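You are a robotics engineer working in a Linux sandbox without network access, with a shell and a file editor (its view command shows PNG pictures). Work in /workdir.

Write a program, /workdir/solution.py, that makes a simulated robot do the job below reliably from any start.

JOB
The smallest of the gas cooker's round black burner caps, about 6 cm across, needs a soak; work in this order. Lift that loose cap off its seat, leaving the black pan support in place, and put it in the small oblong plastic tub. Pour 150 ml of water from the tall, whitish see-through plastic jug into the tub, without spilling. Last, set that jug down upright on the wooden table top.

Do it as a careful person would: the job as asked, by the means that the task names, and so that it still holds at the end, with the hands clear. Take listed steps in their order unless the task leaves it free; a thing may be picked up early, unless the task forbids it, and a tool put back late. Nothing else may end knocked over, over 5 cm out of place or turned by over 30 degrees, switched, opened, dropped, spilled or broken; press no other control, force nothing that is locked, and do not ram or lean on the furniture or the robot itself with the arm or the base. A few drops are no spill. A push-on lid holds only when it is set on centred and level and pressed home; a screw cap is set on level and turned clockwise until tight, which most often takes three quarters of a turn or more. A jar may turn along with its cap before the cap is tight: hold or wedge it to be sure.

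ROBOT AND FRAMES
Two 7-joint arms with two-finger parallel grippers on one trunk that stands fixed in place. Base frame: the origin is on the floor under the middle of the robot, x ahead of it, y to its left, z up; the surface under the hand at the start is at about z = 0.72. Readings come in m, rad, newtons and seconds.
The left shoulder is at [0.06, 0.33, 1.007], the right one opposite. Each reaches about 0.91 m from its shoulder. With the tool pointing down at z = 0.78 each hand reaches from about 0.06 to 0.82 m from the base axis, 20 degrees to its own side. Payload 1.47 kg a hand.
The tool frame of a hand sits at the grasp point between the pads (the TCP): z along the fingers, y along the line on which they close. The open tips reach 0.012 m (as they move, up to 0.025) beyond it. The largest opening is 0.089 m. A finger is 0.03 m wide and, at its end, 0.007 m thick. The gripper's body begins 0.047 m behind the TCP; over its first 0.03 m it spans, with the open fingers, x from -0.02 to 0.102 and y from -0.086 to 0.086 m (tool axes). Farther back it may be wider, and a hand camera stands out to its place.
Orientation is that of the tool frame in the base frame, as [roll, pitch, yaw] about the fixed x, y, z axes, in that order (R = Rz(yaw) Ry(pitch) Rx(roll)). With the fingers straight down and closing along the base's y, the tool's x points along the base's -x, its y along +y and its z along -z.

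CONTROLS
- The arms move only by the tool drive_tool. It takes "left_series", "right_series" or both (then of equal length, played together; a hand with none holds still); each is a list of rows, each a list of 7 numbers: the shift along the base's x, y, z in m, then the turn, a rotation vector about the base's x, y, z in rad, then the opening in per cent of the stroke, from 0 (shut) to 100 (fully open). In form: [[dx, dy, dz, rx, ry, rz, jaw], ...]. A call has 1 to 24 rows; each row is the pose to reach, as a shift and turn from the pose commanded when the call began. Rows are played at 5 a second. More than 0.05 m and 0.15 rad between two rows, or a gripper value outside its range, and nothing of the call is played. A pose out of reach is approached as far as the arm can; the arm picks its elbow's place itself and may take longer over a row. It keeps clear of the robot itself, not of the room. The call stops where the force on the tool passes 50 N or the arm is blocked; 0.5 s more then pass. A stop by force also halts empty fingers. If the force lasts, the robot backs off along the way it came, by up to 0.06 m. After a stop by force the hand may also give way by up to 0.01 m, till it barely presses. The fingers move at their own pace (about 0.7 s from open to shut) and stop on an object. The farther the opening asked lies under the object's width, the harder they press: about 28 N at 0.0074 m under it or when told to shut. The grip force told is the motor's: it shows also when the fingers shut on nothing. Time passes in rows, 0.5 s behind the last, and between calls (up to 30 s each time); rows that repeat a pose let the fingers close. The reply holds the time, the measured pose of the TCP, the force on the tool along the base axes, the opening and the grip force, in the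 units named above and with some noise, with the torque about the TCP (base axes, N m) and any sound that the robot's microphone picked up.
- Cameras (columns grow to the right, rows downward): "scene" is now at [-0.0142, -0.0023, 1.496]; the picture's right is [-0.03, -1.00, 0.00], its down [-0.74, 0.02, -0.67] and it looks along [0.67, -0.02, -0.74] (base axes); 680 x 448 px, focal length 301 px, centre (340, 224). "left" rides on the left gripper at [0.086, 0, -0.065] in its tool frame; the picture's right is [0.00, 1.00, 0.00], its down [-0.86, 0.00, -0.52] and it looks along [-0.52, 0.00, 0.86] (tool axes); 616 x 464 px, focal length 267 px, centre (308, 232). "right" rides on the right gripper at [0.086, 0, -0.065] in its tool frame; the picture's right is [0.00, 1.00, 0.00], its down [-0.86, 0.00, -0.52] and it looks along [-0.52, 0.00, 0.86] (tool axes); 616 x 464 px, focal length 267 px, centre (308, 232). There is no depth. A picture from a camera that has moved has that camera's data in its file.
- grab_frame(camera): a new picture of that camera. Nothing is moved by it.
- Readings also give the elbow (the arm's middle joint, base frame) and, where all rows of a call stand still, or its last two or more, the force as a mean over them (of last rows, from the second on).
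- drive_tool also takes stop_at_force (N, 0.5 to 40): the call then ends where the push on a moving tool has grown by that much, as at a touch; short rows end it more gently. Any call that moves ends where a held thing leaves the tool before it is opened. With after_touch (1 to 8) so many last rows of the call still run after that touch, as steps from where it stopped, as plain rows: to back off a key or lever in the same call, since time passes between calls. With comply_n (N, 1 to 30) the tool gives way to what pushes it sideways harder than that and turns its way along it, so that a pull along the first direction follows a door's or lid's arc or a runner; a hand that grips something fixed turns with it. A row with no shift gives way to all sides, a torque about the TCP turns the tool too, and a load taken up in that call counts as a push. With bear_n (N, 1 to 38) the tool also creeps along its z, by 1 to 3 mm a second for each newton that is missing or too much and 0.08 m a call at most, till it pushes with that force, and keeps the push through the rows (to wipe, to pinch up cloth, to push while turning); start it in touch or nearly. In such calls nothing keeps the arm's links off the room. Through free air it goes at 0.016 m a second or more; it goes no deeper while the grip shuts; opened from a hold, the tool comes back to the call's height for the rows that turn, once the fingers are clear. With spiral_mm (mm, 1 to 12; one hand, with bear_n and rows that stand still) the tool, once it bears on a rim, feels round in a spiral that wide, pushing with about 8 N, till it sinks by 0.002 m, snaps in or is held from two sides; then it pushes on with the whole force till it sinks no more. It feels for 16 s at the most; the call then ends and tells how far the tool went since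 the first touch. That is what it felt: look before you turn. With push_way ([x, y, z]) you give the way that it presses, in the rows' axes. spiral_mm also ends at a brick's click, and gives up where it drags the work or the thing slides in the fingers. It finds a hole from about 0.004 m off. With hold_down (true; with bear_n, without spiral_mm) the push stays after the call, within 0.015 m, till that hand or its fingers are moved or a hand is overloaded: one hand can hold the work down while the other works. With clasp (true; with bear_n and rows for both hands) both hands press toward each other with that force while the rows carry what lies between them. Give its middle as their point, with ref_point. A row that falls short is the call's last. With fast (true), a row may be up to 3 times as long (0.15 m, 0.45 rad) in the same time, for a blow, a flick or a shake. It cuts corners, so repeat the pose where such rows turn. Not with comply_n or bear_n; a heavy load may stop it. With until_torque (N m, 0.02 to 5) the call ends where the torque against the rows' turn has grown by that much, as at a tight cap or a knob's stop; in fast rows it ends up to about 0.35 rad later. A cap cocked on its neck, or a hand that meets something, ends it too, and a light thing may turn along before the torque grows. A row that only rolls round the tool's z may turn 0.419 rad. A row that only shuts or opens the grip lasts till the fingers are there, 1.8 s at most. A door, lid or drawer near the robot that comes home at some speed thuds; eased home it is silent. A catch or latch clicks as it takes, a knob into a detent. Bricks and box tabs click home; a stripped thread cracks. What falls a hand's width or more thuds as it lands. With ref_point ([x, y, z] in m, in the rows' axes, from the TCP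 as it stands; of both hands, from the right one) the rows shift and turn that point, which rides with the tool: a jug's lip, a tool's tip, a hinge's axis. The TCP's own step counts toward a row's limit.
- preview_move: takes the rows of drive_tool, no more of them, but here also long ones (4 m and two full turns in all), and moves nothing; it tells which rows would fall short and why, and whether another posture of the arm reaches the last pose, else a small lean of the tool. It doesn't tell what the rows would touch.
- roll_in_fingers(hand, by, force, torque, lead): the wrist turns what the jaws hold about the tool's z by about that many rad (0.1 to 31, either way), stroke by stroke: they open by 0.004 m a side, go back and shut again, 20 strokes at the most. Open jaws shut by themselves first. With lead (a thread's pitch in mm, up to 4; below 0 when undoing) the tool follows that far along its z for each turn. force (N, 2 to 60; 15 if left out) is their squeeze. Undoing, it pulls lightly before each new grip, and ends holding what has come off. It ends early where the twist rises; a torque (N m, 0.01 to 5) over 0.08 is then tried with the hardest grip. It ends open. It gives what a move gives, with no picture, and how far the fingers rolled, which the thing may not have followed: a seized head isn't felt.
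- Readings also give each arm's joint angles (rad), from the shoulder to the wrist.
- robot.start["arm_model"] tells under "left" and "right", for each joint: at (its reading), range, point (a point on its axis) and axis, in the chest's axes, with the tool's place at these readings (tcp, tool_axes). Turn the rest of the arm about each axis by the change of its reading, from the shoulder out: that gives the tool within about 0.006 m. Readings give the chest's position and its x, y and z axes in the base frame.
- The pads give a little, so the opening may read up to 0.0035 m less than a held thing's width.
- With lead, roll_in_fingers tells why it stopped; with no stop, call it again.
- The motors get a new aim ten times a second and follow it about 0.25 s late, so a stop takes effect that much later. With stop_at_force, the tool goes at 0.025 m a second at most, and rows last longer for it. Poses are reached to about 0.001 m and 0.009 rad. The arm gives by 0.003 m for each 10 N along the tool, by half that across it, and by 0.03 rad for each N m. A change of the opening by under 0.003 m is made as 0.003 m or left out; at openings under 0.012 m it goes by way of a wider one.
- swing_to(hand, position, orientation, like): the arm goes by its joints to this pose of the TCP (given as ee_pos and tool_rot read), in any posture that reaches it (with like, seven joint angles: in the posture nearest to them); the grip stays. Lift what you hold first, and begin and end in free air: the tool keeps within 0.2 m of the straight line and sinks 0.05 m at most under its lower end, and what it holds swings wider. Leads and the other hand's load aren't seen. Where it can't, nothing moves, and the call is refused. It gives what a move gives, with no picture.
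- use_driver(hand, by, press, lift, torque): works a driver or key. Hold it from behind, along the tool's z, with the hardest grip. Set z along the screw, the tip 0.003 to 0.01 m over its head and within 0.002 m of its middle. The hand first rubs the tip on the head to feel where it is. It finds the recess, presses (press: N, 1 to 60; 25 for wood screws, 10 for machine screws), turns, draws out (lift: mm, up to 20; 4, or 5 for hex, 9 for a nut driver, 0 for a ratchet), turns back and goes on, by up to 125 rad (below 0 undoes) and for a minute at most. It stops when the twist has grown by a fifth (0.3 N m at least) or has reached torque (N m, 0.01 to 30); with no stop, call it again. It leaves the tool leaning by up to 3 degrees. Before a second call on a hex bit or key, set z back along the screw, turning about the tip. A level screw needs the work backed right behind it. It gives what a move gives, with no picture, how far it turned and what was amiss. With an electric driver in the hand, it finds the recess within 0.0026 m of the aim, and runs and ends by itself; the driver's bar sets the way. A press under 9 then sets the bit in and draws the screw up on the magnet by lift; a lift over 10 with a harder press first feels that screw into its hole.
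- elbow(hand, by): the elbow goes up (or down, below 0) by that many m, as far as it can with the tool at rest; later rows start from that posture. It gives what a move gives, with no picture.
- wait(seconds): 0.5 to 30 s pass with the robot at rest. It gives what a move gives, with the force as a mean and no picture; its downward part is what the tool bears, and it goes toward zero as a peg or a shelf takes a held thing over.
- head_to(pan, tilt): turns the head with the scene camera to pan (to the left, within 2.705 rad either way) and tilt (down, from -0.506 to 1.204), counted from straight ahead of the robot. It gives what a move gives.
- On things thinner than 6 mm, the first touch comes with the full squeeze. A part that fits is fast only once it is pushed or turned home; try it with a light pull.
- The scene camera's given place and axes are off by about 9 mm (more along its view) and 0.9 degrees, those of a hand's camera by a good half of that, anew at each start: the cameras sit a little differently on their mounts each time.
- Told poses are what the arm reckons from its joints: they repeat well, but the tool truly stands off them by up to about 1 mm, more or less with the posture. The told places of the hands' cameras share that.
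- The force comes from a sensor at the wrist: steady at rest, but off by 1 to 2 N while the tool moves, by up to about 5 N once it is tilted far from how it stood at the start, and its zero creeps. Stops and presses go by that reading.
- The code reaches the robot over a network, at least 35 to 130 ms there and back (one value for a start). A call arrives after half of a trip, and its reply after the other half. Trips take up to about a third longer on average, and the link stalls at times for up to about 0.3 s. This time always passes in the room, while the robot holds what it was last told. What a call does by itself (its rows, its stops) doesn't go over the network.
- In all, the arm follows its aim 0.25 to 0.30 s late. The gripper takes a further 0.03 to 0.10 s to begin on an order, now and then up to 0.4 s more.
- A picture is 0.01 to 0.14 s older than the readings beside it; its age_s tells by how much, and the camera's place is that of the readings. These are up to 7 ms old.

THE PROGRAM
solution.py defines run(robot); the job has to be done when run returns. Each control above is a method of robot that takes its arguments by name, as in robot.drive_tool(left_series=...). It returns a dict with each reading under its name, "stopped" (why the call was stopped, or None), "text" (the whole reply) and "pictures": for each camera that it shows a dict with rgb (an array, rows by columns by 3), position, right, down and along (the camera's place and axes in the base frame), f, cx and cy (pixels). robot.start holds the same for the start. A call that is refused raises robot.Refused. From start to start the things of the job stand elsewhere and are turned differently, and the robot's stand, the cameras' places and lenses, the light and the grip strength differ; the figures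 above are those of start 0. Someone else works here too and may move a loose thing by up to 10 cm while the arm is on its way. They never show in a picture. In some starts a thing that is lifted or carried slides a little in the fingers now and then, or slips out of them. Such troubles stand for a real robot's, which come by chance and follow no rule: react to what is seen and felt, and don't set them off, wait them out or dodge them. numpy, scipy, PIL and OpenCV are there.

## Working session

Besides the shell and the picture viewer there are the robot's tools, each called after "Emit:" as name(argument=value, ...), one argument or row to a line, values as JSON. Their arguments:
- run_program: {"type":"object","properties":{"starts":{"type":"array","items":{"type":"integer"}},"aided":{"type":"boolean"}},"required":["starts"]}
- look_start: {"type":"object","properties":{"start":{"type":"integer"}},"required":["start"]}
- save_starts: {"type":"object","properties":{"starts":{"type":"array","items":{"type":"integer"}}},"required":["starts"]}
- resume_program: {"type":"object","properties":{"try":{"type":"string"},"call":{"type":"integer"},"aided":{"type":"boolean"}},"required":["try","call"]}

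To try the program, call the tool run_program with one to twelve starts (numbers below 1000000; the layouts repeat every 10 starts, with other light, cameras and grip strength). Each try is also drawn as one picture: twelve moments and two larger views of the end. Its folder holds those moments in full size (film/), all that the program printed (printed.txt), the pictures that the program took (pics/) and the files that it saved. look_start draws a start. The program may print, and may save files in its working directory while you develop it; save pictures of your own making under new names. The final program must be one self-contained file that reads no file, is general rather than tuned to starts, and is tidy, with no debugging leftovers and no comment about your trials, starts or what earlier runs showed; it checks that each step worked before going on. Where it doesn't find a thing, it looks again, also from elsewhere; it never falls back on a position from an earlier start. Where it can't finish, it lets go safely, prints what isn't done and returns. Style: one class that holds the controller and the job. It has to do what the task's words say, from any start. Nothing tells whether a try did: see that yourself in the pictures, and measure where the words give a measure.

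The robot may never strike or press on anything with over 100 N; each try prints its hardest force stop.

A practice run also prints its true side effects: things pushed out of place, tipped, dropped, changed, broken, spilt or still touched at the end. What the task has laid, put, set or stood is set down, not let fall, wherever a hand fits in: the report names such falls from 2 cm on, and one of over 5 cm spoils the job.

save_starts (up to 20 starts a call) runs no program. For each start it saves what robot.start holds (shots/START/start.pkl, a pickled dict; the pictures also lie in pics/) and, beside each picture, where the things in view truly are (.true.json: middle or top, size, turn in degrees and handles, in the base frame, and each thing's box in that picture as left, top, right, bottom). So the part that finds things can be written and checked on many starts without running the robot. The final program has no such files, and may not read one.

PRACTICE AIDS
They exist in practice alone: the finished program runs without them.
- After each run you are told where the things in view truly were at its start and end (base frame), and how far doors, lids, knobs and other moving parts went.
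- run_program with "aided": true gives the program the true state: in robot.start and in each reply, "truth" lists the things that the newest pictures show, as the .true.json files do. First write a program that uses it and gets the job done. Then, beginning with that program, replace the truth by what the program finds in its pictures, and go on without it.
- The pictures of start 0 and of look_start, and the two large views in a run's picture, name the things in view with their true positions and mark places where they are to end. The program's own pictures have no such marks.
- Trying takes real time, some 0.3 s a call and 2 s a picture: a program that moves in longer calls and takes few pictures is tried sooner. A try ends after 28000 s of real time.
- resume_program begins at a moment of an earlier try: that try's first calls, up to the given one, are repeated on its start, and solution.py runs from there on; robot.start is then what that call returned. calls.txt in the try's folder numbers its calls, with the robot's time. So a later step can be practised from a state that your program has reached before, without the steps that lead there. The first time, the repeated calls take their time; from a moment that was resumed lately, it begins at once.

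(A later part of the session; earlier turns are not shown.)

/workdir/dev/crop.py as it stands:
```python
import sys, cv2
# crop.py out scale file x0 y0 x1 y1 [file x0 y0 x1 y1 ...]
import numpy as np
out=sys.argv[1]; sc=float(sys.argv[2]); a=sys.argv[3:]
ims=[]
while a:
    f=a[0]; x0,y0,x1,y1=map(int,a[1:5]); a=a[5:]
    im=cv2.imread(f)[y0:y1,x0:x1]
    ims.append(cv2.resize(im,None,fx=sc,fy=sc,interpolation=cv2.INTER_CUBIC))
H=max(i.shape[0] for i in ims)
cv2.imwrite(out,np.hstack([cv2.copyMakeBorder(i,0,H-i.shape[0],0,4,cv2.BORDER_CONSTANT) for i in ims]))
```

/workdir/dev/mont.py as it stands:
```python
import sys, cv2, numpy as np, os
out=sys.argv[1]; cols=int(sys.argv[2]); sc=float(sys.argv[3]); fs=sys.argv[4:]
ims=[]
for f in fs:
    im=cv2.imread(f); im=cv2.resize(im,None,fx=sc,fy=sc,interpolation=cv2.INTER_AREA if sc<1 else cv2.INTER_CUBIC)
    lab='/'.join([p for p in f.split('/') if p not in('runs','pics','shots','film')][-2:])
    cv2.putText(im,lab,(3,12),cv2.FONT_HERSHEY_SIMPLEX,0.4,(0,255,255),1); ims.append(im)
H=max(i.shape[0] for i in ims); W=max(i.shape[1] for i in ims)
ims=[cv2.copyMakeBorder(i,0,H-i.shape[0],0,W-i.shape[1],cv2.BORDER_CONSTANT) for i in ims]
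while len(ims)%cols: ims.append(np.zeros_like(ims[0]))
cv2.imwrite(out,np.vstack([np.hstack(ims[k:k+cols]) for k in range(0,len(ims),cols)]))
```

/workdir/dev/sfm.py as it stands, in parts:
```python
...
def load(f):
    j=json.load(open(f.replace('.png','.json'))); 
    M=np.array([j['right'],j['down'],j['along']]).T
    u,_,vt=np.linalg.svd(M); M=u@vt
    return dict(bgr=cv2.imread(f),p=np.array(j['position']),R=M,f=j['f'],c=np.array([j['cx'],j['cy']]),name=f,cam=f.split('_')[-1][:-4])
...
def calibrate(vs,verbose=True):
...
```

```bash
cd /workdir; R=$(ls -d runs/* | tail -1); ls $R; cut -c1-260 $R/printed.txt; ls $R/pics/*.png | xargs -n1 basename | tr '\n' ' '; tail -3 $R/calls.txt
```

```text
calls.txt
film
film.png
log.pkl
pics
printed.txt
solution.py
 t 83.0 p [0.2219, -0.0405, 0.8939] r [2.524, -1.566, 1.267] F [-3.0, 1.2, 3.4] T [-0.2, 0.48, -0.54] o 0.076 0.0 q [2.258, -0.103, -0.485, 3.131, -2.016, 1.566, 3.026] stopped None
 t 89.6 p [0.3375, 0.2039, 0.9489] r [3.133, -1.384, -2.878] F [-0.2, -0.5, -4.9] T [0.49, 0.01, -0.03] o 0.0155 27.7 q [0.539, 0.578, -0.527, 1.768, 0.499, 2.271, -3.03] stopped None
0 2.33 92.3 [2.94] [-0.9, 1.14] [-0.42, 0.03, -0.06] 0.0155 [0.347, 0.119, 0.867] 3 [0.757, 0.977] []
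15 16.46 95.7 [-4.97] [-0.4, -0.23] [0.33, -0.03, -0.01] 0.0155 [0.34, 0.151, 0.872] 18 [0.74, 1.005] []
30 30.01 98.8 [-4.89] [-0.54, -0.36] [0.18, -0.08, 0.01] 0.0155 [0.335, 0.169, 0.88] 32 [0.738, 1.021] []
40 39.85 101.7 [-4.83] [-0.67, -0.4] [0.07, -0.12, -0.01] 0.0155 [0.333, 0.177, 0.877] 41 [0.734, 1.02] []
50 50.03 104.7 [-4.86] [-0.48, -0.17] [-0.04, -0.14, 0.01] 0.0155 [0.332, 0.179, 0.872] 51 [0.73, 1.015] []
55 55.12 107.2 [-4.65] [-0.55, -0.29] [-0.09, -0.21, 0.0] 0.0155 [0.332, 0.18, 0.867] 57 [0.727, 1.006] []
60 60.03 109.7 [-4.63] [-0.51, -0.22] [-0.14, -0.2, 0.02] 0.0155 [0.332, 0.179, 0.862] 61 [0.725, 0.999] []
62 61.86 112.2 [-4.66] [-0.39, -0.31] [-0.16, -0.2, 0.01] 0.0155 [0.333, 0.178, 0.859] 63 [0.723, 0.994] []
64 64.05 117.7 [-4.6, -4.61, -4.6] [-0.54, -0.19] [-0.17, -0.21, 0.03] 0.0155 [0.332, 0.176, 0.857] 65 [0.723, 0.99] []
65 65.07 123.1 [-4.7, -4.71, -4.73] [-0.63, -0.14] [-0.18, -0.2, 0.03] 0.0155 [0.333, 0.176, 0.855] 66 [0.722, 0.988] []
66 65.96 128.5 [-4.73, -4.69, -4.74] [-0.48, -0.14] [-0.19, -0.19, 0.02] 0.0155 [0.334, 0.175, 0.854] 67 [0.722, 0.986] []
67 67.03 134.0 [-4.74, -4.79, -4.77] [-0.43, -0.03] [-0.2, -0.2, 0.04] 0.0155 [0.333, 0.175, 0.852] 68 [0.721, 0.983] []
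68 68.05 139.5 [-4.83, -4.84, -4.85] [-0.52, -0.26] [-0.2, -0.19, 0.01] 0.0155 [0.333, 0.174, 0.851] 69 [0.721, 0.981] []
69 68.97 145.1 [-4.87, -4.84, -4.85] [-0.62, -0.23] [-0.21, -0.18, 0.02] 0.0155 [0.334, 0.173, 0.851] 70 [0.722, 0.98] []
70 70.11 150.5 [-4.94, -4.92, -4.9] [-0.46, -0.31] [-0.22, -0.18, 0.0] 0.0155 [0.334, 0.173, 0.853] 71 [0.725, 0.981] []
71 71.01 156.0 [-4.86, -4.88, -4.86] [-0.51, -0.22] [-0.22, -0.17, 0.01] 0.0155 [0.334, 0.171, 0.856] 72 [0.73, 0.983] []
72 71.71 161.4 [-4.78, -4.76, -4.75] [-0.63, -0.1] [-0.22, -0.16, 0.04] 0.0155 [0.335, 0.171, 0.859] 73 [0.733, 0.984] []
73 73.37 167.1 [-4.53, -4.38, -4.29] [-0.57, -0.05] [-0.21, -0.16, 0.04] 0.0155 [0.334, 0.17, 0.861] 75 [0.737, 0.985] []
74 73.91 172.5 [-4.27, -4.21, -4.14] [-0.49, -0.32] [-0.2, -0.16, 0.0] 0.0155 [0.335, 0.169, 0.864] 75 [0.741, 0.987] []
75 74.90 178.0 [-4.01, -3.91, -3.81] [-0.6, -0.22] [-0.2, -0.18, 0.02] 0.0155 [0.336, 0.168, 0.867] 76 [0.745, 0.988] []
76 76.14 183.4 [-3.68, -3.6, -3.56] [-0.45, -0.16] [-0.19, -0.17, 0.04] 0.0155 [0.335, 0.166, 0.869] 77 [0.749, 0.989] []
77 77.07 189.1 [-3.46, -3.37, -3.31] [-0.55, -0.3] [-0.19, -0.15, 0.0] 0.0155 [0.336, 0.166, 0.871] 78 [0.752, 0.99] []
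78 77.66 194.5 [-3.33, -3.27, -3.22] [-0.77, -0.26] [-0.19, -0.13, 0.0] 0.0155 [0.336, 0.164, 0.873] 79 [0.755, 0.991] []
80 80.19 199.9 [-2.85, -2.67, -2.61] [-0.65, -0.25] [-0.16, -0.13, 0.01] 0.0155 [0.337, 0.163, 0.879] 81 [0.765, 0.993] []
82 82.02 205.5 [-2.44, -2.3, -2.24] [-0.78, -0.27] [-0.15, -0.13, 0.02] 0.0155 [0.337, 0.16, 0.883] 83 [0.772, 0.995] []
84 84.13 210.9 [-1.96, -1.85, -1.82] [-0.93, -0.13] [-0.13, -0.13, 0.03] 0.0155 [0.338, 0.157, 0.888] 85 [0.78, 0.996] []
86 85.80 216.6 [-1.66, -1.6, -1.61] [-0.82, -0.11] [-0.12, -0.1, 0.04] 0.0155 [0.339, 0.154, 0.893] 87 [0.788, 0.998] []
88 88.11 222.1 [-1.5, -1.51, -1.48] [-0.9, -0.12] [-0.12, -0.12, 0.02] 0.0155 [0.34, 0.152, 0.898] 89 [0.797, 0.999] []
90 90.11 227.5 [-1.46, -1.44, -1.42] [-0.86, -0.19] [-0.12, -0.13, 0.03] 0.0155 [0.34, 0.148, 0.902] 91 [0.8, 1.004] []
94 93.73 233.1 [-1.48, -1.48, -1.45] [-0.77, -0.28] [-0.14, -0.12, 0.0] 0.0155 [0.342, 0.141, 0.93] 95 [0.821, 1.039] []
98 98.13 238.8 [-1.65, -1.67, -1.68] [-0.91, -0.27] [-0.15, -0.09, 0.0] 0.0155 [0.345, 0.133, 0.938] 99 [0.822, 1.054] []
102 101.72 244.4 [-1.5, -1.51, -1.55] [-0.82, -0.12] [-0.16, -0.13, 0.03] 0.0155 [0.347, 0.126, 0.945] 103 [0.824, 1.067] []
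90 90.28 247.6 [-1.55] [-0.82, -0.08] [-0.13, -0.1, 0.03] 0.0155 [0.343, 0.148, 0.902] 92 [0.8, 1.005] []
80 80.24 250.7 [-1.41] [-0.84, -0.23] [-0.09, -0.13, 0.01] 0.0155 [0.339, 0.163, 0.879] 81 [0.765, 0.993] []
70 70.03 253.7 [-1.49] [-0.84, -0.11] [-0.06, -0.11, 0.02] 0.0155 [0.337, 0.172, 0.853] 71 [0.726, 0.981] []
60 59.81 256.7 [-1.41] [-0.72, -0.15] [-0.02, -0.1, 0.03] 0.0155 [0.335, 0.179, 0.862] 61 [0.725, 0.999] []
40 40.00 260.2 [-1.48] [-1.0, -0.12] [0.04, -0.09, 0.04] 0.0155 [0.335, 0.176, 0.878] 41 [0.734, 1.021] []
20 19.91 263.8 [-1.46] [-0.84, 0.02] [0.1, -0.06, 0.05] 0.0155 [0.341, 0.157, 0.879] 21 [0.744, 1.014] []
0 0.22 267.3 [-1.62] [-0.96, 0.32] [0.18, 0.03, 0.0] 0.0155 [0.35, 0.121, 0.863] 3 [0.752, 0.974] []
clock: 267.3
left_ee_pos: [0.3366, 0.204, 0.9152]
left_tool_rot: [3.135, -1.4, -2.873]
left_contact_force: [-0.9, 0.2, -1.7]
left_mean force: [-0.96, 0.32, -1.62]
left_torque: [0.18, 0.03, 0.0]
left_opening: 0.0155
left_finger_force: 27.4
left_joint angles: [0.414, 0.616, -0.374, 1.784, 0.483, 2.187, -3.007]
left_elbow: [0.259, 0.263, 1.2181]
right_ee_pos: [0.2219, -0.0405, 0.8939]
right_tool_rot: [2.447, -1.566, 1.342]
right_contact_force: [-3.3, 1.4, 3.2]
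right_mean force: [-3.25, 1.45, 3.28]
right_torque: [-0.18, 0.47, -0.57]
right_opening: 0.076
right_finger_force: 0.0
right_joint angles: [2.255, -0.103, -0.482, 3.131, -2.016, 1.566, 3.025]
right_elbow: [0.0688, -0.3021, 1.3029]
chest position: [-0.0001, -0.0001, 1.007]
chest axes: [[1.0, 0.0, 0.0], [0.0, 1.0, 0.0], [0.0, 0.0, 1.0]]
head pan, tilt: [-0.026, 0.831]
[{'name': 'clear plastic tub', 'centre': [0.387, -0.039, 0.741], 'size': [0.112, 0.166, 0.042], 'yaw': 155.0, 'tilt': 0, 'foot_top_z': [0.72, 0.762]}, {'name': 'plastic jug', 'centre': [0.35, 0.121, 0.863], 'size': [0.192, 0.124, 0.212], 'yaw': -79.0, 'tilt': 
before 271.7 [-2.17, 1.4, 15.04]
STOP stopped in row 2 (left hand): the force on the tool changed by as much as was asked; the commanded pose now lies on the row's line, as far along as the tool got
 t 272.7 p [0.3614, 0.336, 0.8756] r [-3.016, -1.4, -3.005] F [-0.9, -0.1, 1.2] T [-0.03, -0.04, 0.03] o 0.0155 27.8 q [-0.206, 0.74, 0.08, 1.651, 0.126, 2.143, -3.021] stopped stopped in row 2 (left hand): the force on the tool changed by as much as was asked
after 275.4 [-0.84, -0.06, 0.17]
{'name': 'plastic jug', 'centre': [0.378, 0.252, 0.826], 'size': [0.192, 0.124, 0.212], 'yaw': -75.0, 'tilt': 0, 'foot_top_z': [0.72, 0.932]}
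after 278.4 [-0.88, -0.04, 0.08]
070_left.png 078_scene.png 079_right.png 080_left.png 098_right.png 099_scene.png 100_left.png 127_right.png 128_scene.png 129_left.png 148_right.png 149_scene.png 150_left.png 169_right.png 170_scene.png 171_left.png 194_right.png 195_scene.png 196_left.png 245_scene.png 248_right.png 214 276.9 s drive_tool
215 278.4 s wait
216 278.5 s grab_frame
```

```bash
cd /workdir; P=runs/004_start0/pics; python3 dev/mont.py dev/m.png 3 0.9 $P/078_scene.png $P/079_right.png $P/080_left.png $P/149_scene.png $P/148_right.png $P/150_left.png $P/170_scene.png $P/169_right.png $P/171_left.png; cat > dev/rel.py <<'E'
import pickle,sys,numpy as np
from scipy.spatial.transform import Rotation as Rot
L=pickle.load(open(sys.argv[1],'rb')); last=None
for r in L:
    t=[x for x in r.get('truth',[]) if x['name']=='plastic jug']
    if not t or 'left_ee_pos' not in r: continue
    R=Rot.from_euler('xyz',r['left_tool_rot']); rel=R.inv().apply(np.array(t[0]['centre'])-r['left_ee_pos'])*1000
    if last is None or np.abs(rel-last).max()>1.2: print(r['clock'],np.round(rel,1),t[0]['tilt'],t[0]['yaw'],r['left_opening'],r['left_contact_force']); last=rel
E
python3 dev/rel.py runs/004_start0/log.pkl
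```

```text
74.1 [-35.5 -83.7  13.7] 2 -4.0 0.0155 [0.2, 0.3, -5.9]
84.8 [-48.9 -83.4  18.4] 3 -6.0 0.0155 [0.3, 0.3, -6.3]
89.6 [-51.  -83.2  19.6] 5 -79.0 0.0155 [-0.2, -0.5, -4.9]
114.6 [-49.7 -83.1  20.2] 65 -84.0 0.0155 [-0.5, -0.2, -4.5]
246.0 [-49.5 -83.2  16.7] 92 170.0 0.0155 [-0.8, -0.1, -1.1]
270.2 [-49.1 -84.6  13.6] 0 -75.0 0.0158 [-2.0, 1.0, 14.3]
272.7 [-49.8 -83.4  13.9] 0 -75.0 0.0155 [-0.9, -0.1, 1.2]
276.9 [-48.8 -84.7  94. ] 0 -75.0 0.0335 [-0.9, -0.1, 0.1]
```

View /workdir/dev/m.png

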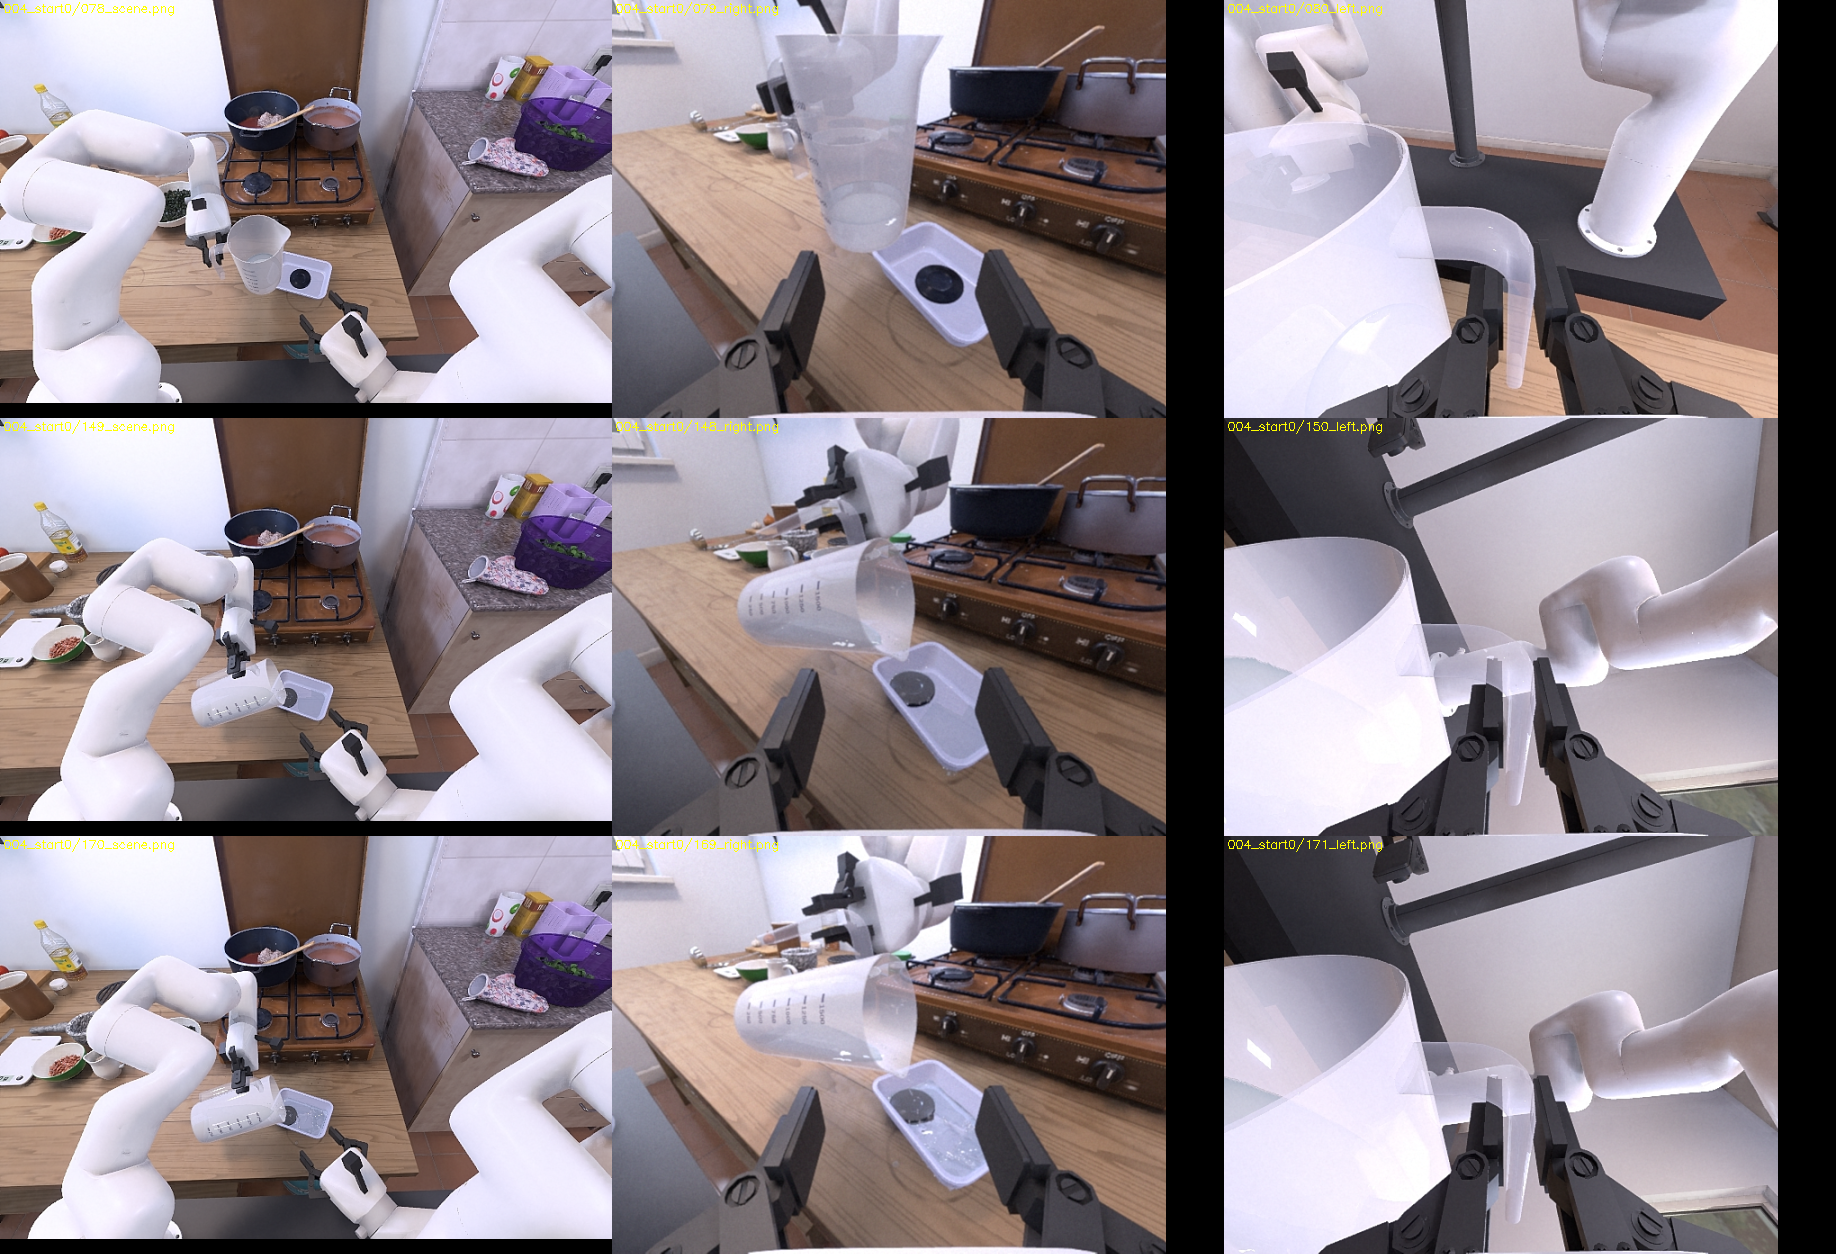

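```bash
cd /workdir; cat > dev/plot1.py <<'E'
import pickle,sys,numpy as np
import matplotlib; matplotlib.use('Agg'); import matplotlib.pyplot as plt
L=[r for r in pickle.load(open(sys.argv[1],'rb')) if 'left_mean force' in r]
t=np.array([r['clock'] for r in L]); A=np.array([r['left_mean force'] for r in L]); B=np.array([r['right_mean force'] for r in L])
f,a=plt.subplots(4,1,figsize=(15,11))
a[0].plot(t,A[:,0],'.-');a[0].plot(t,A[:,1],'.-');a[0].set_ylim(-1.2,.3);a[1].plot(t,A[:,2],'.-');a[1].set_ylim(-5.2,-1)
for k in range(3): a[2].plot(t,B[:,k]-B[0,k],'.-')
a[3].plot(t,[r['left_torque'] for r in L],'.-')
for x in a: x.grid()
plt.tight_layout();plt.savefig('dev/m.png')
E
python3 dev/plot1.py runs/004_start0/log.pkl; ls -la --time-style=full-iso runs/004_start0/pics/*.png runs/004_start0/film | awk '{print $7,$9}' | head -40
```

```text
00:00:00.000000000 runs/004_start0/pics/070_left.png
00:00:00.000000000 runs/004_start0/pics/078_scene.png
00:00:00.000000000 runs/004_start0/pics/079_right.png
00:00:00.000000000 runs/004_start0/pics/080_left.png
00:00:00.000000000 runs/004_start0/pics/098_right.png
00:00:00.000000000 runs/004_start0/pics/099_scene.png
00:00:00.000000000 runs/004_start0/pics/100_left.png
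00:00:00.000000000 runs/004_start0/pics/127_right.png
00:00:00.000000000 runs/004_start0/pics/128_scene.png
00:00:00.000000000 runs/004_start0/pics/129_left.png
00:00:00.000000000 runs/004_start0/pics/148_right.png
00:00:00.000000000 runs/004_start0/pics/149_scene.png
00:00:00.000000000 runs/004_start0/pics/150_left.png
00:00:00.000000000 runs/004_start0/pics/169_right.png
00:00:00.000000000 runs/004_start0/pics/170_scene.png
00:00:00.000000000 runs/004_start0/pics/171_left.png
00:00:00.000000000 runs/004_start0/pics/194_right.png
00:00:00.000000000 runs/004_start0/pics/195_scene.png
00:00:00.000000000 runs/004_start0/pics/196_left.png
00:00:00.000000000 runs/004_start0/pics/245_scene.png
00:00:00.000000000 runs/004_start0/pics/248_right.png
 
 
 
16:20:09.452549647 .
16:20:09.472549647 ..
00:00:00.000000000 00_0s.png
00:00:00.000000000 01_26s.png
00:00:00.000000000 02_44s.png
00:00:00.000000000 03_70s.png
00:00:00.000000000 04_90s.png
00:00:00.000000000 05_107s.png
00:00:00.000000000 06_123s.png
00:00:00.000000000 07_147s.png
00:00:00.000000000 08_171s.png
00:00:00.000000000 09_205s.png
00:00:00.000000000 10_236s.png
00:00:00.000000000 11_278s.pngTraceback (most recent call last):
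  File "/workdir/dev/plot1.py", line 2, in <module>
    import matplotlib; matplotlib.use('Agg'); import matplotlib.pyplot as plt
    ^^^^^^^^^^^^^^^^^
ModuleNotFoundError: No module named 'matplotlib'
```

View /workdir/dev/m.png

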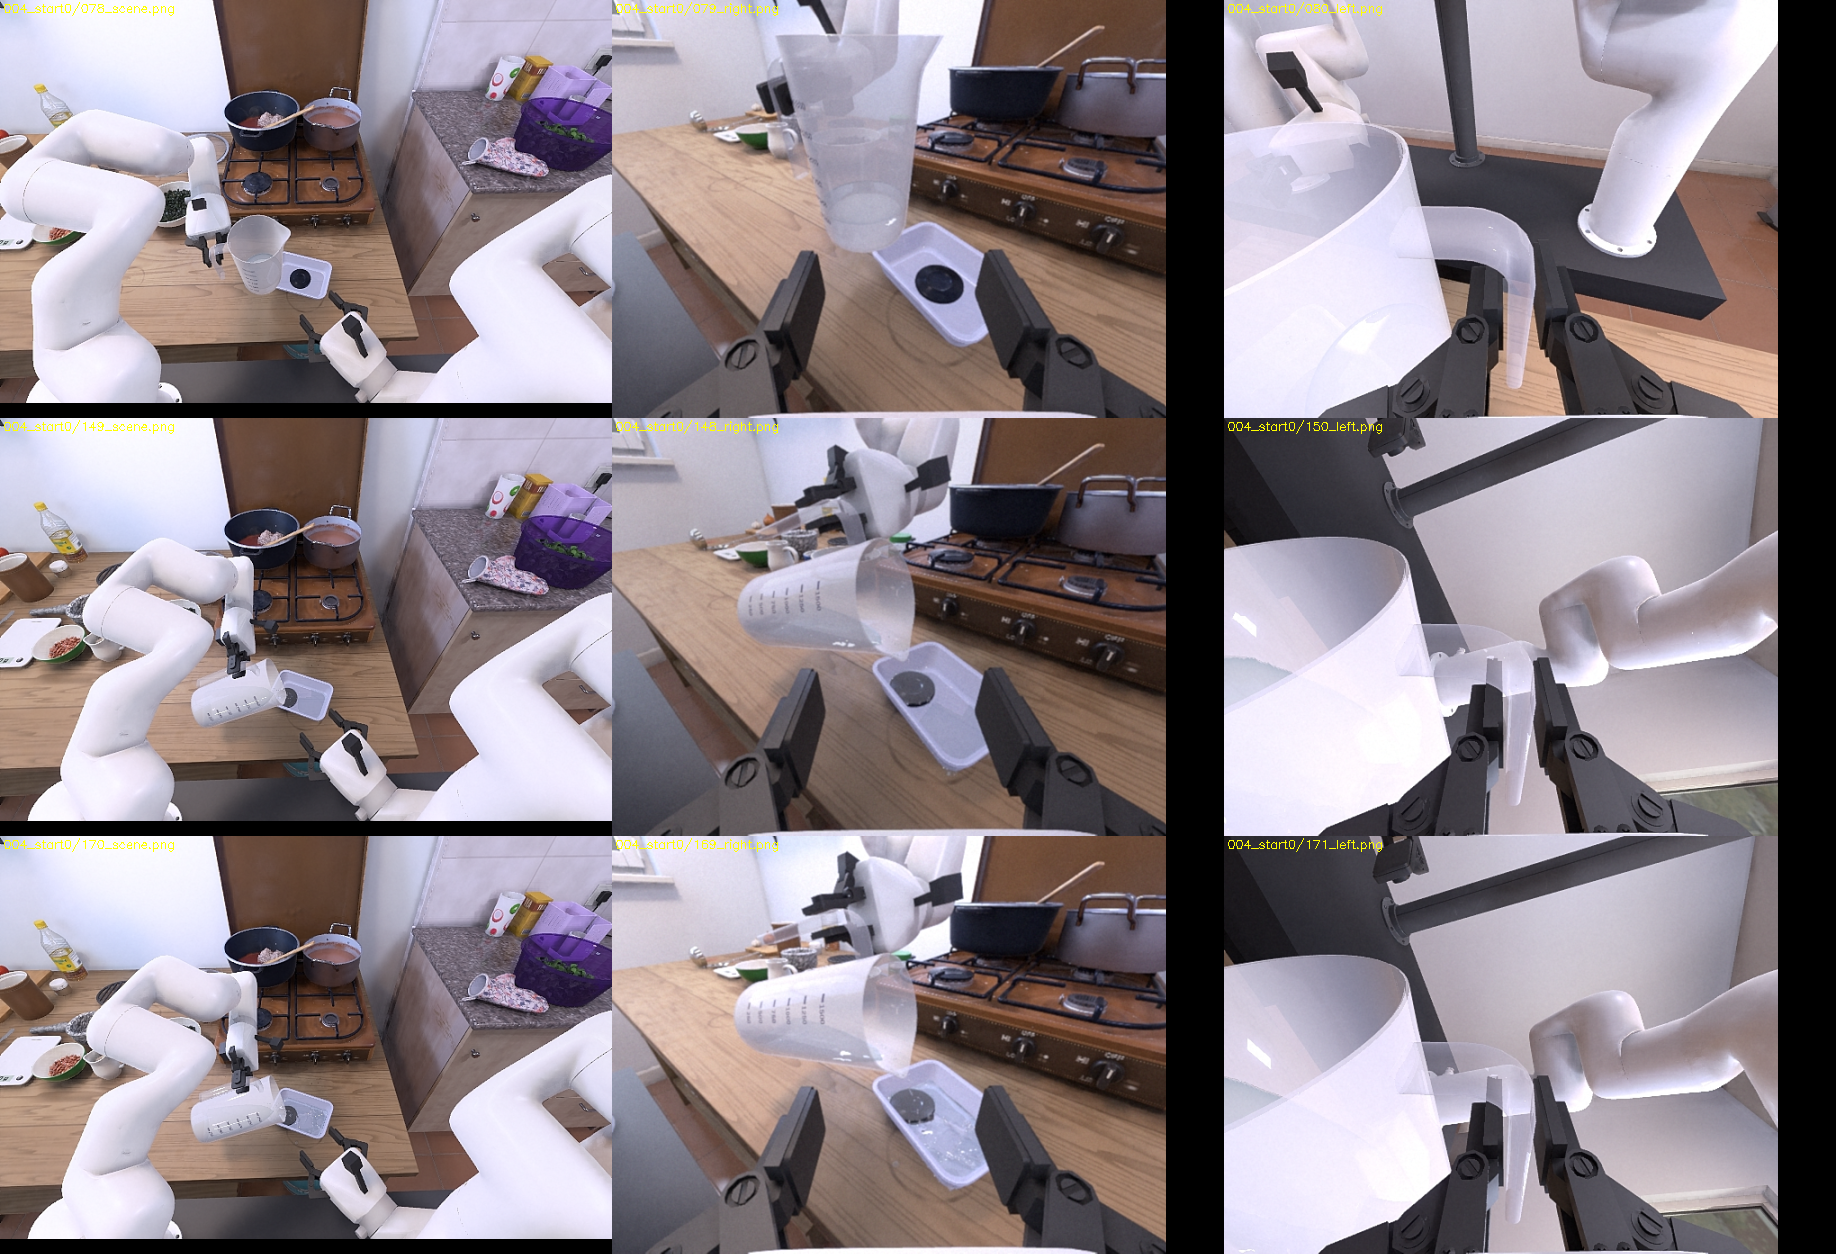

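```bash
cd /workdir; cat > dev/plt.py <<'E'
import numpy as np, cv2
COL=[(200,80,0),(0,140,255),(0,160,0),(0,0,220),(160,0,160),(0,0,0),(140,140,0),(100,100,255),(90,90,90),(0,200,200)]
def panel(series,W=1400,H=260,ylim=None,title=''):
    im=np.full((H,W,3),255,np.uint8)
    X=np.concatenate([np.asarray(s[0],float) for s in series]); Y=np.concatenate([np.asarray(s[1],float) for s in series])
    x0,x1=X.min(),X.max(); y0,y1=ylim or (np.nanmin(Y),np.nanmax(Y))
    fx=lambda x:(50+(np.asarray(x)-x0)/(x1-x0)*(W-60)).astype(int); fy=lambda y:(H-18-(np.clip(np.asarray(y),y0,y1)-y0)/(y1-y0)*(H-26)).astype(int)
    def ticks(a,b,n):
        s=10**np.floor(np.log10((b-a)/n)); s*=min([k for k in(1,2,5,10) if (b-a)/(s*k)<=n]); return np.arange(np.ceil(a/s)*s,b+1e-9,s)
    for t in ticks(x0,x1,20): cv2.line(im,(int(fx(t)),0),(int(fx(t)),H-18),(225,)*3); cv2.putText(im,'%g'%round(t,5),(int(fx(t))-10,H-4),0,.4,(0,0,0))
    for t in ticks(y0,y1,10): cv2.line(im,(50,int(fy(t))),(W,int(fy(t))),(225,)*3); cv2.putText(im,'%g'%round(t,5),(2,int(fy(t))+4),0,.4,(0,0,0))
    for k,s in enumerate(series):
        P=np.c_[fx(s[0]),fy(s[1])]; c=COL[k%10]
        if len(s)<3 or '-' in s[2]: cv2.polylines(im,[P.astype(np.int32)],False,c,1,cv2.LINE_AA)
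        if len(s)<3 or '.' in s[2]:
            for p in P: cv2.circle(im,tuple(map(int,p)),2,c,-1)
    cv2.putText(im,title,(60,14),0,.5,(0,0,0)); return im
def save(f,ps): cv2.imwrite(f,np.vstack(ps))
E
cat > dev/plot1.py <<'E'
import pickle,sys,numpy as np
sys.path.insert(0,'dev'); from plt import *
L=[r for r in pickle.load(open(sys.argv[1],'rb')) if 'left_mean force' in r]
t=np.array([r['clock'] for r in L]); A=np.array([r['left_mean force'] for r in L]); B=np.array([r['right_mean force'] for r in L])
save('dev/p.png',[panel([(t,A[:,0]),(t,A[:,1])],ylim=(-1.2,.3),title='left x,y'),panel([(t,A[:,2])],ylim=(-5.2,-1),H=400,title='left z'),panel([(t,B[:,k]-B[0,k]) for k in range(3)],title='right (at rest)')])
E
python3 dev/plot1.py runs/004_start0/log.pkl
```

```text
(no output)
```

View /workdir/dev/p.png

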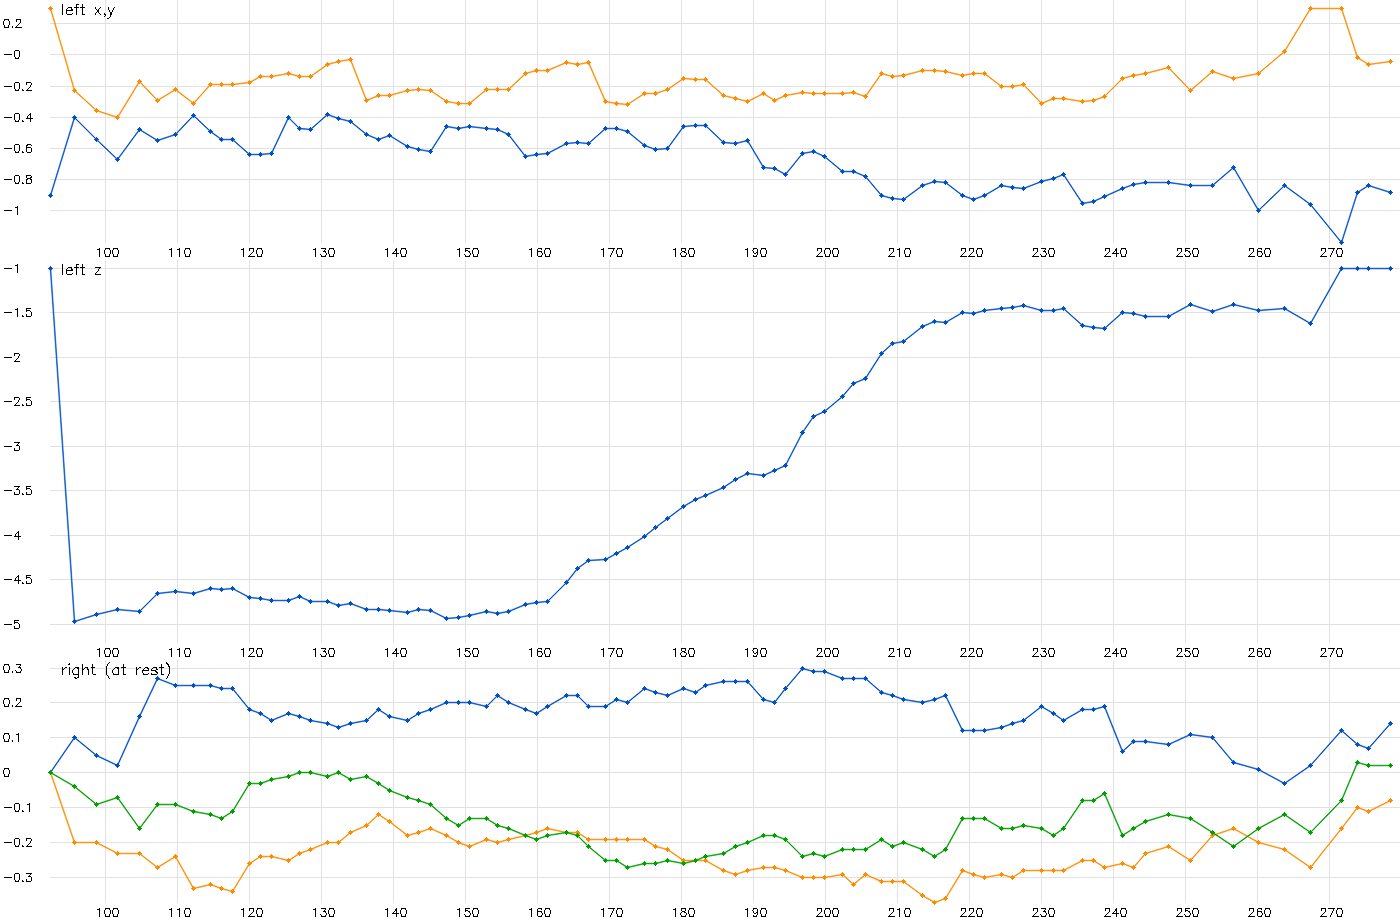

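```bash
cd /workdir; cat > dev/enh.py <<'E'
import sys, cv2, numpy as np
out=sys.argv[1]; S=int(sys.argv[2]); a=sys.argv[3:]; top=[];bot=[]
while a:
    f=a[0]; x0,y0,x1,y1=map(int,a[1:5]); a=a[5:]
    im=cv2.imread(f)[y0:y1,x0:x1]; sc=S/max(im.shape[:2])
    g=im.astype(np.float32).mean(2); h=np.clip(128+8*(cv2.GaussianBlur(g,(0,0),0.7)-cv2.GaussianBlur(g,(0,0),5)),0,255).astype(np.uint8)
    for L,i in((top,im),(bot,cv2.cvtColor(h,cv2.COLOR_GRAY2BGR))):
        i=cv2.resize(i,None,fx=sc,fy=sc,interpolation=cv2.INTER_CUBIC); L.append(cv2.copyMakeBorder(i,0,S+2-i.shape[0],0,4,cv2.BORDER_CONSTANT))
cv2.imwrite(out,np.vstack([np.hstack(top),np.hstack(bot)]))
E
python3 dev/enh.py dev/m.png 420 runs/003_start0/pics/052_left.png 140 180 290 330 runs/003_start0/pics/054_left.png 90 240 270 420 runs/004_start0/pics/079_right.png 205 160 345 300 runs/002_start0/pics/040_left.png 270 240 420 390;  python3 dev/enh.py dev/m2.png 420 runs/004_start0/pics/169_right.png 280 230 440 410 runs/004_start0/pics/194_right.png 280 230 440 410 runs/003_start0/pics/070_right.png 310 190 440 320 runs/003_start0/pics/069_left.png 40 280 260 464
```

```text
(no output)
```

View /workdir/dev/m.png

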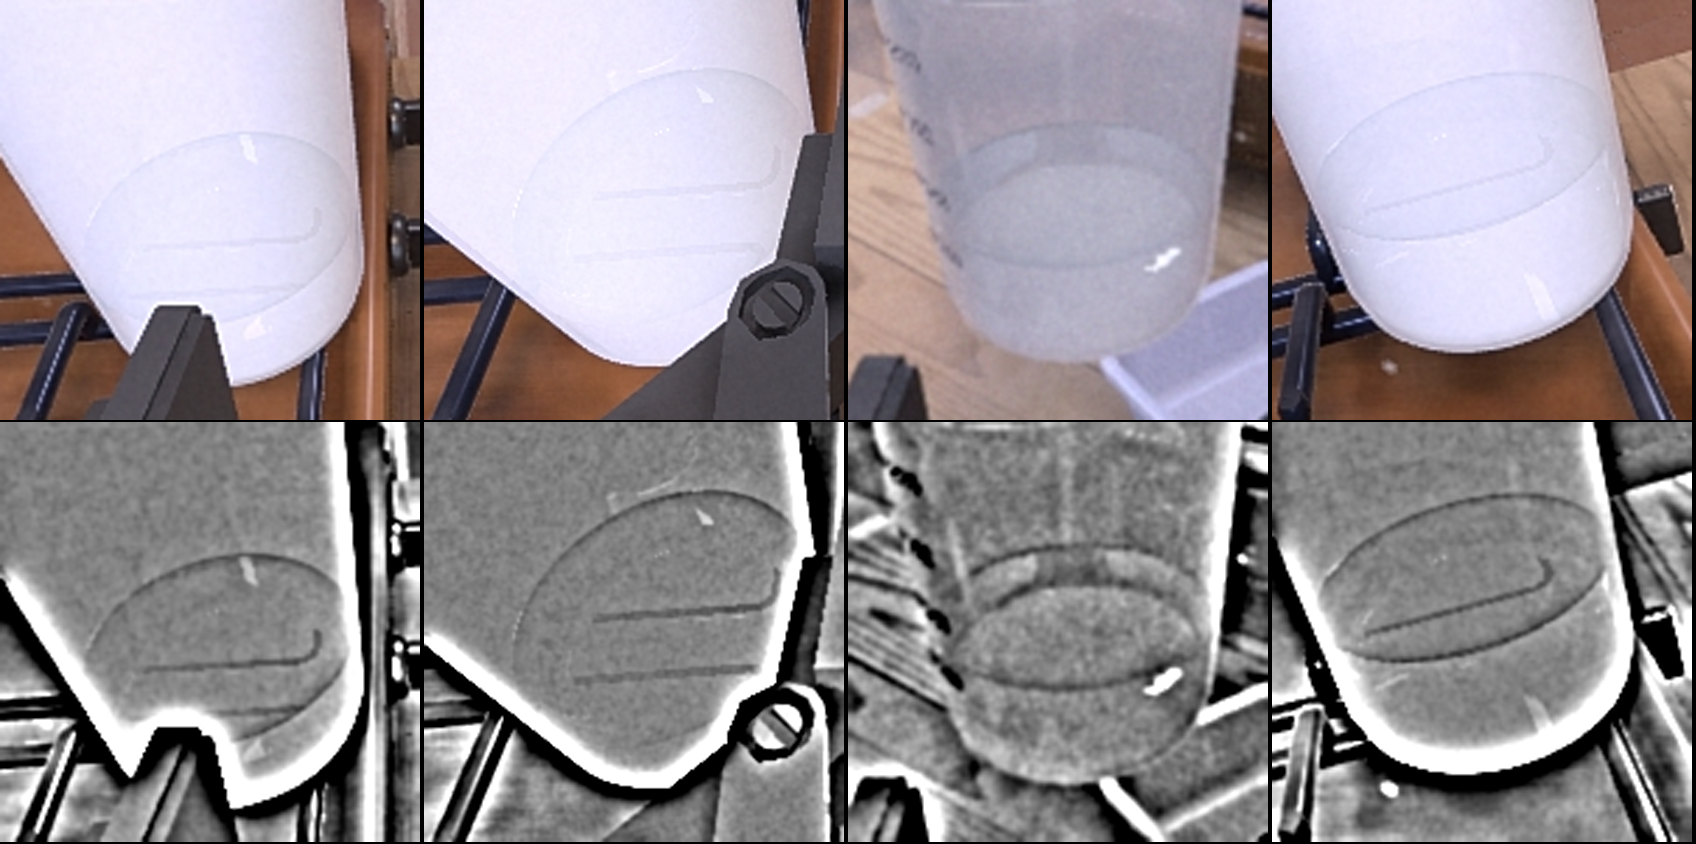

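View /workdir/dev/m2.png

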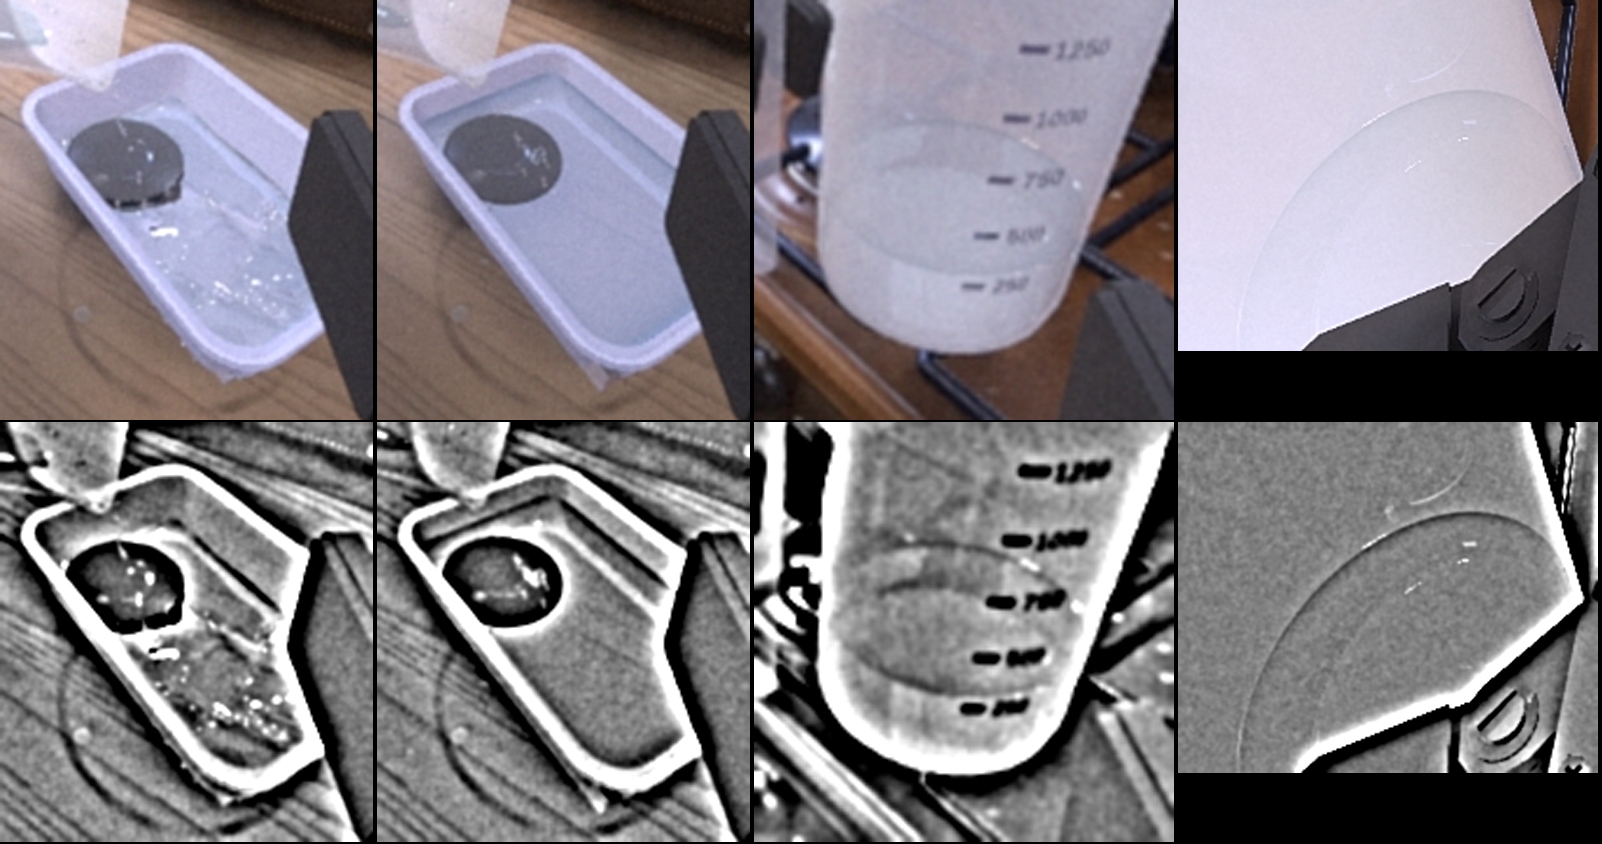

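```bash
cd /workdir; mkdir -p dev/all0/pics; for r in 002 003; do for f in runs/${r}_start0/pics/*; do b=$(basename $f); cp $f dev/all0/pics/$r$b; done; done; rm dev/all0/pics/003000_* dev/all0/pics/0030{19,29,35,39,41,45,54,58,63,69}_* dev/all0/pics/003087*; time python3 - <<'E'
import sys; sys.path.insert(0,'dev')
from sfm import *
vs=[load(f) for f in sorted(glob.glob('dev/all0/pics/*.png'))]
e=calibrate(vs); json.dump({k:list(v) for k,v in e.items()},open('dev/cal0.json','w'))
E
python3 dev/crop.py dev/c.png 3.5 runs/003_start0/pics/052_left.png 20 270 260 464 runs/003_start0/pics/052_left.png 400 270 616 464; python3 dev/crop.py dev/c2.png 3.5 runs/002_start0/pics/023_right.png 20 270 260 464 runs/002_start0/pics/023_right.png 400 270 616 464; python3 dev/mont.py dev/c.png 1 1 dev/c.png dev/c2.png
```

```text
pairs 136 n 3182 med 0.41041769232364
left [-9.3  1.4 -1.8 -2.6  9.1 14.9] sd [0.6 0.7 0.4 1.4 1.  0.6]
right [-5.5  0.7 -3.   1.9  0.   9.5] sd [0.1 0.2 0.1 0.4 0.3 0.3]
scene [ 1.7  0.6  9.6 10.  -1.6  9.1] sd [0.9 0.9 0.7 1.  1.  0.5]
real	0m14.931s
user	0m23.719s
sys	0m0.442s
```

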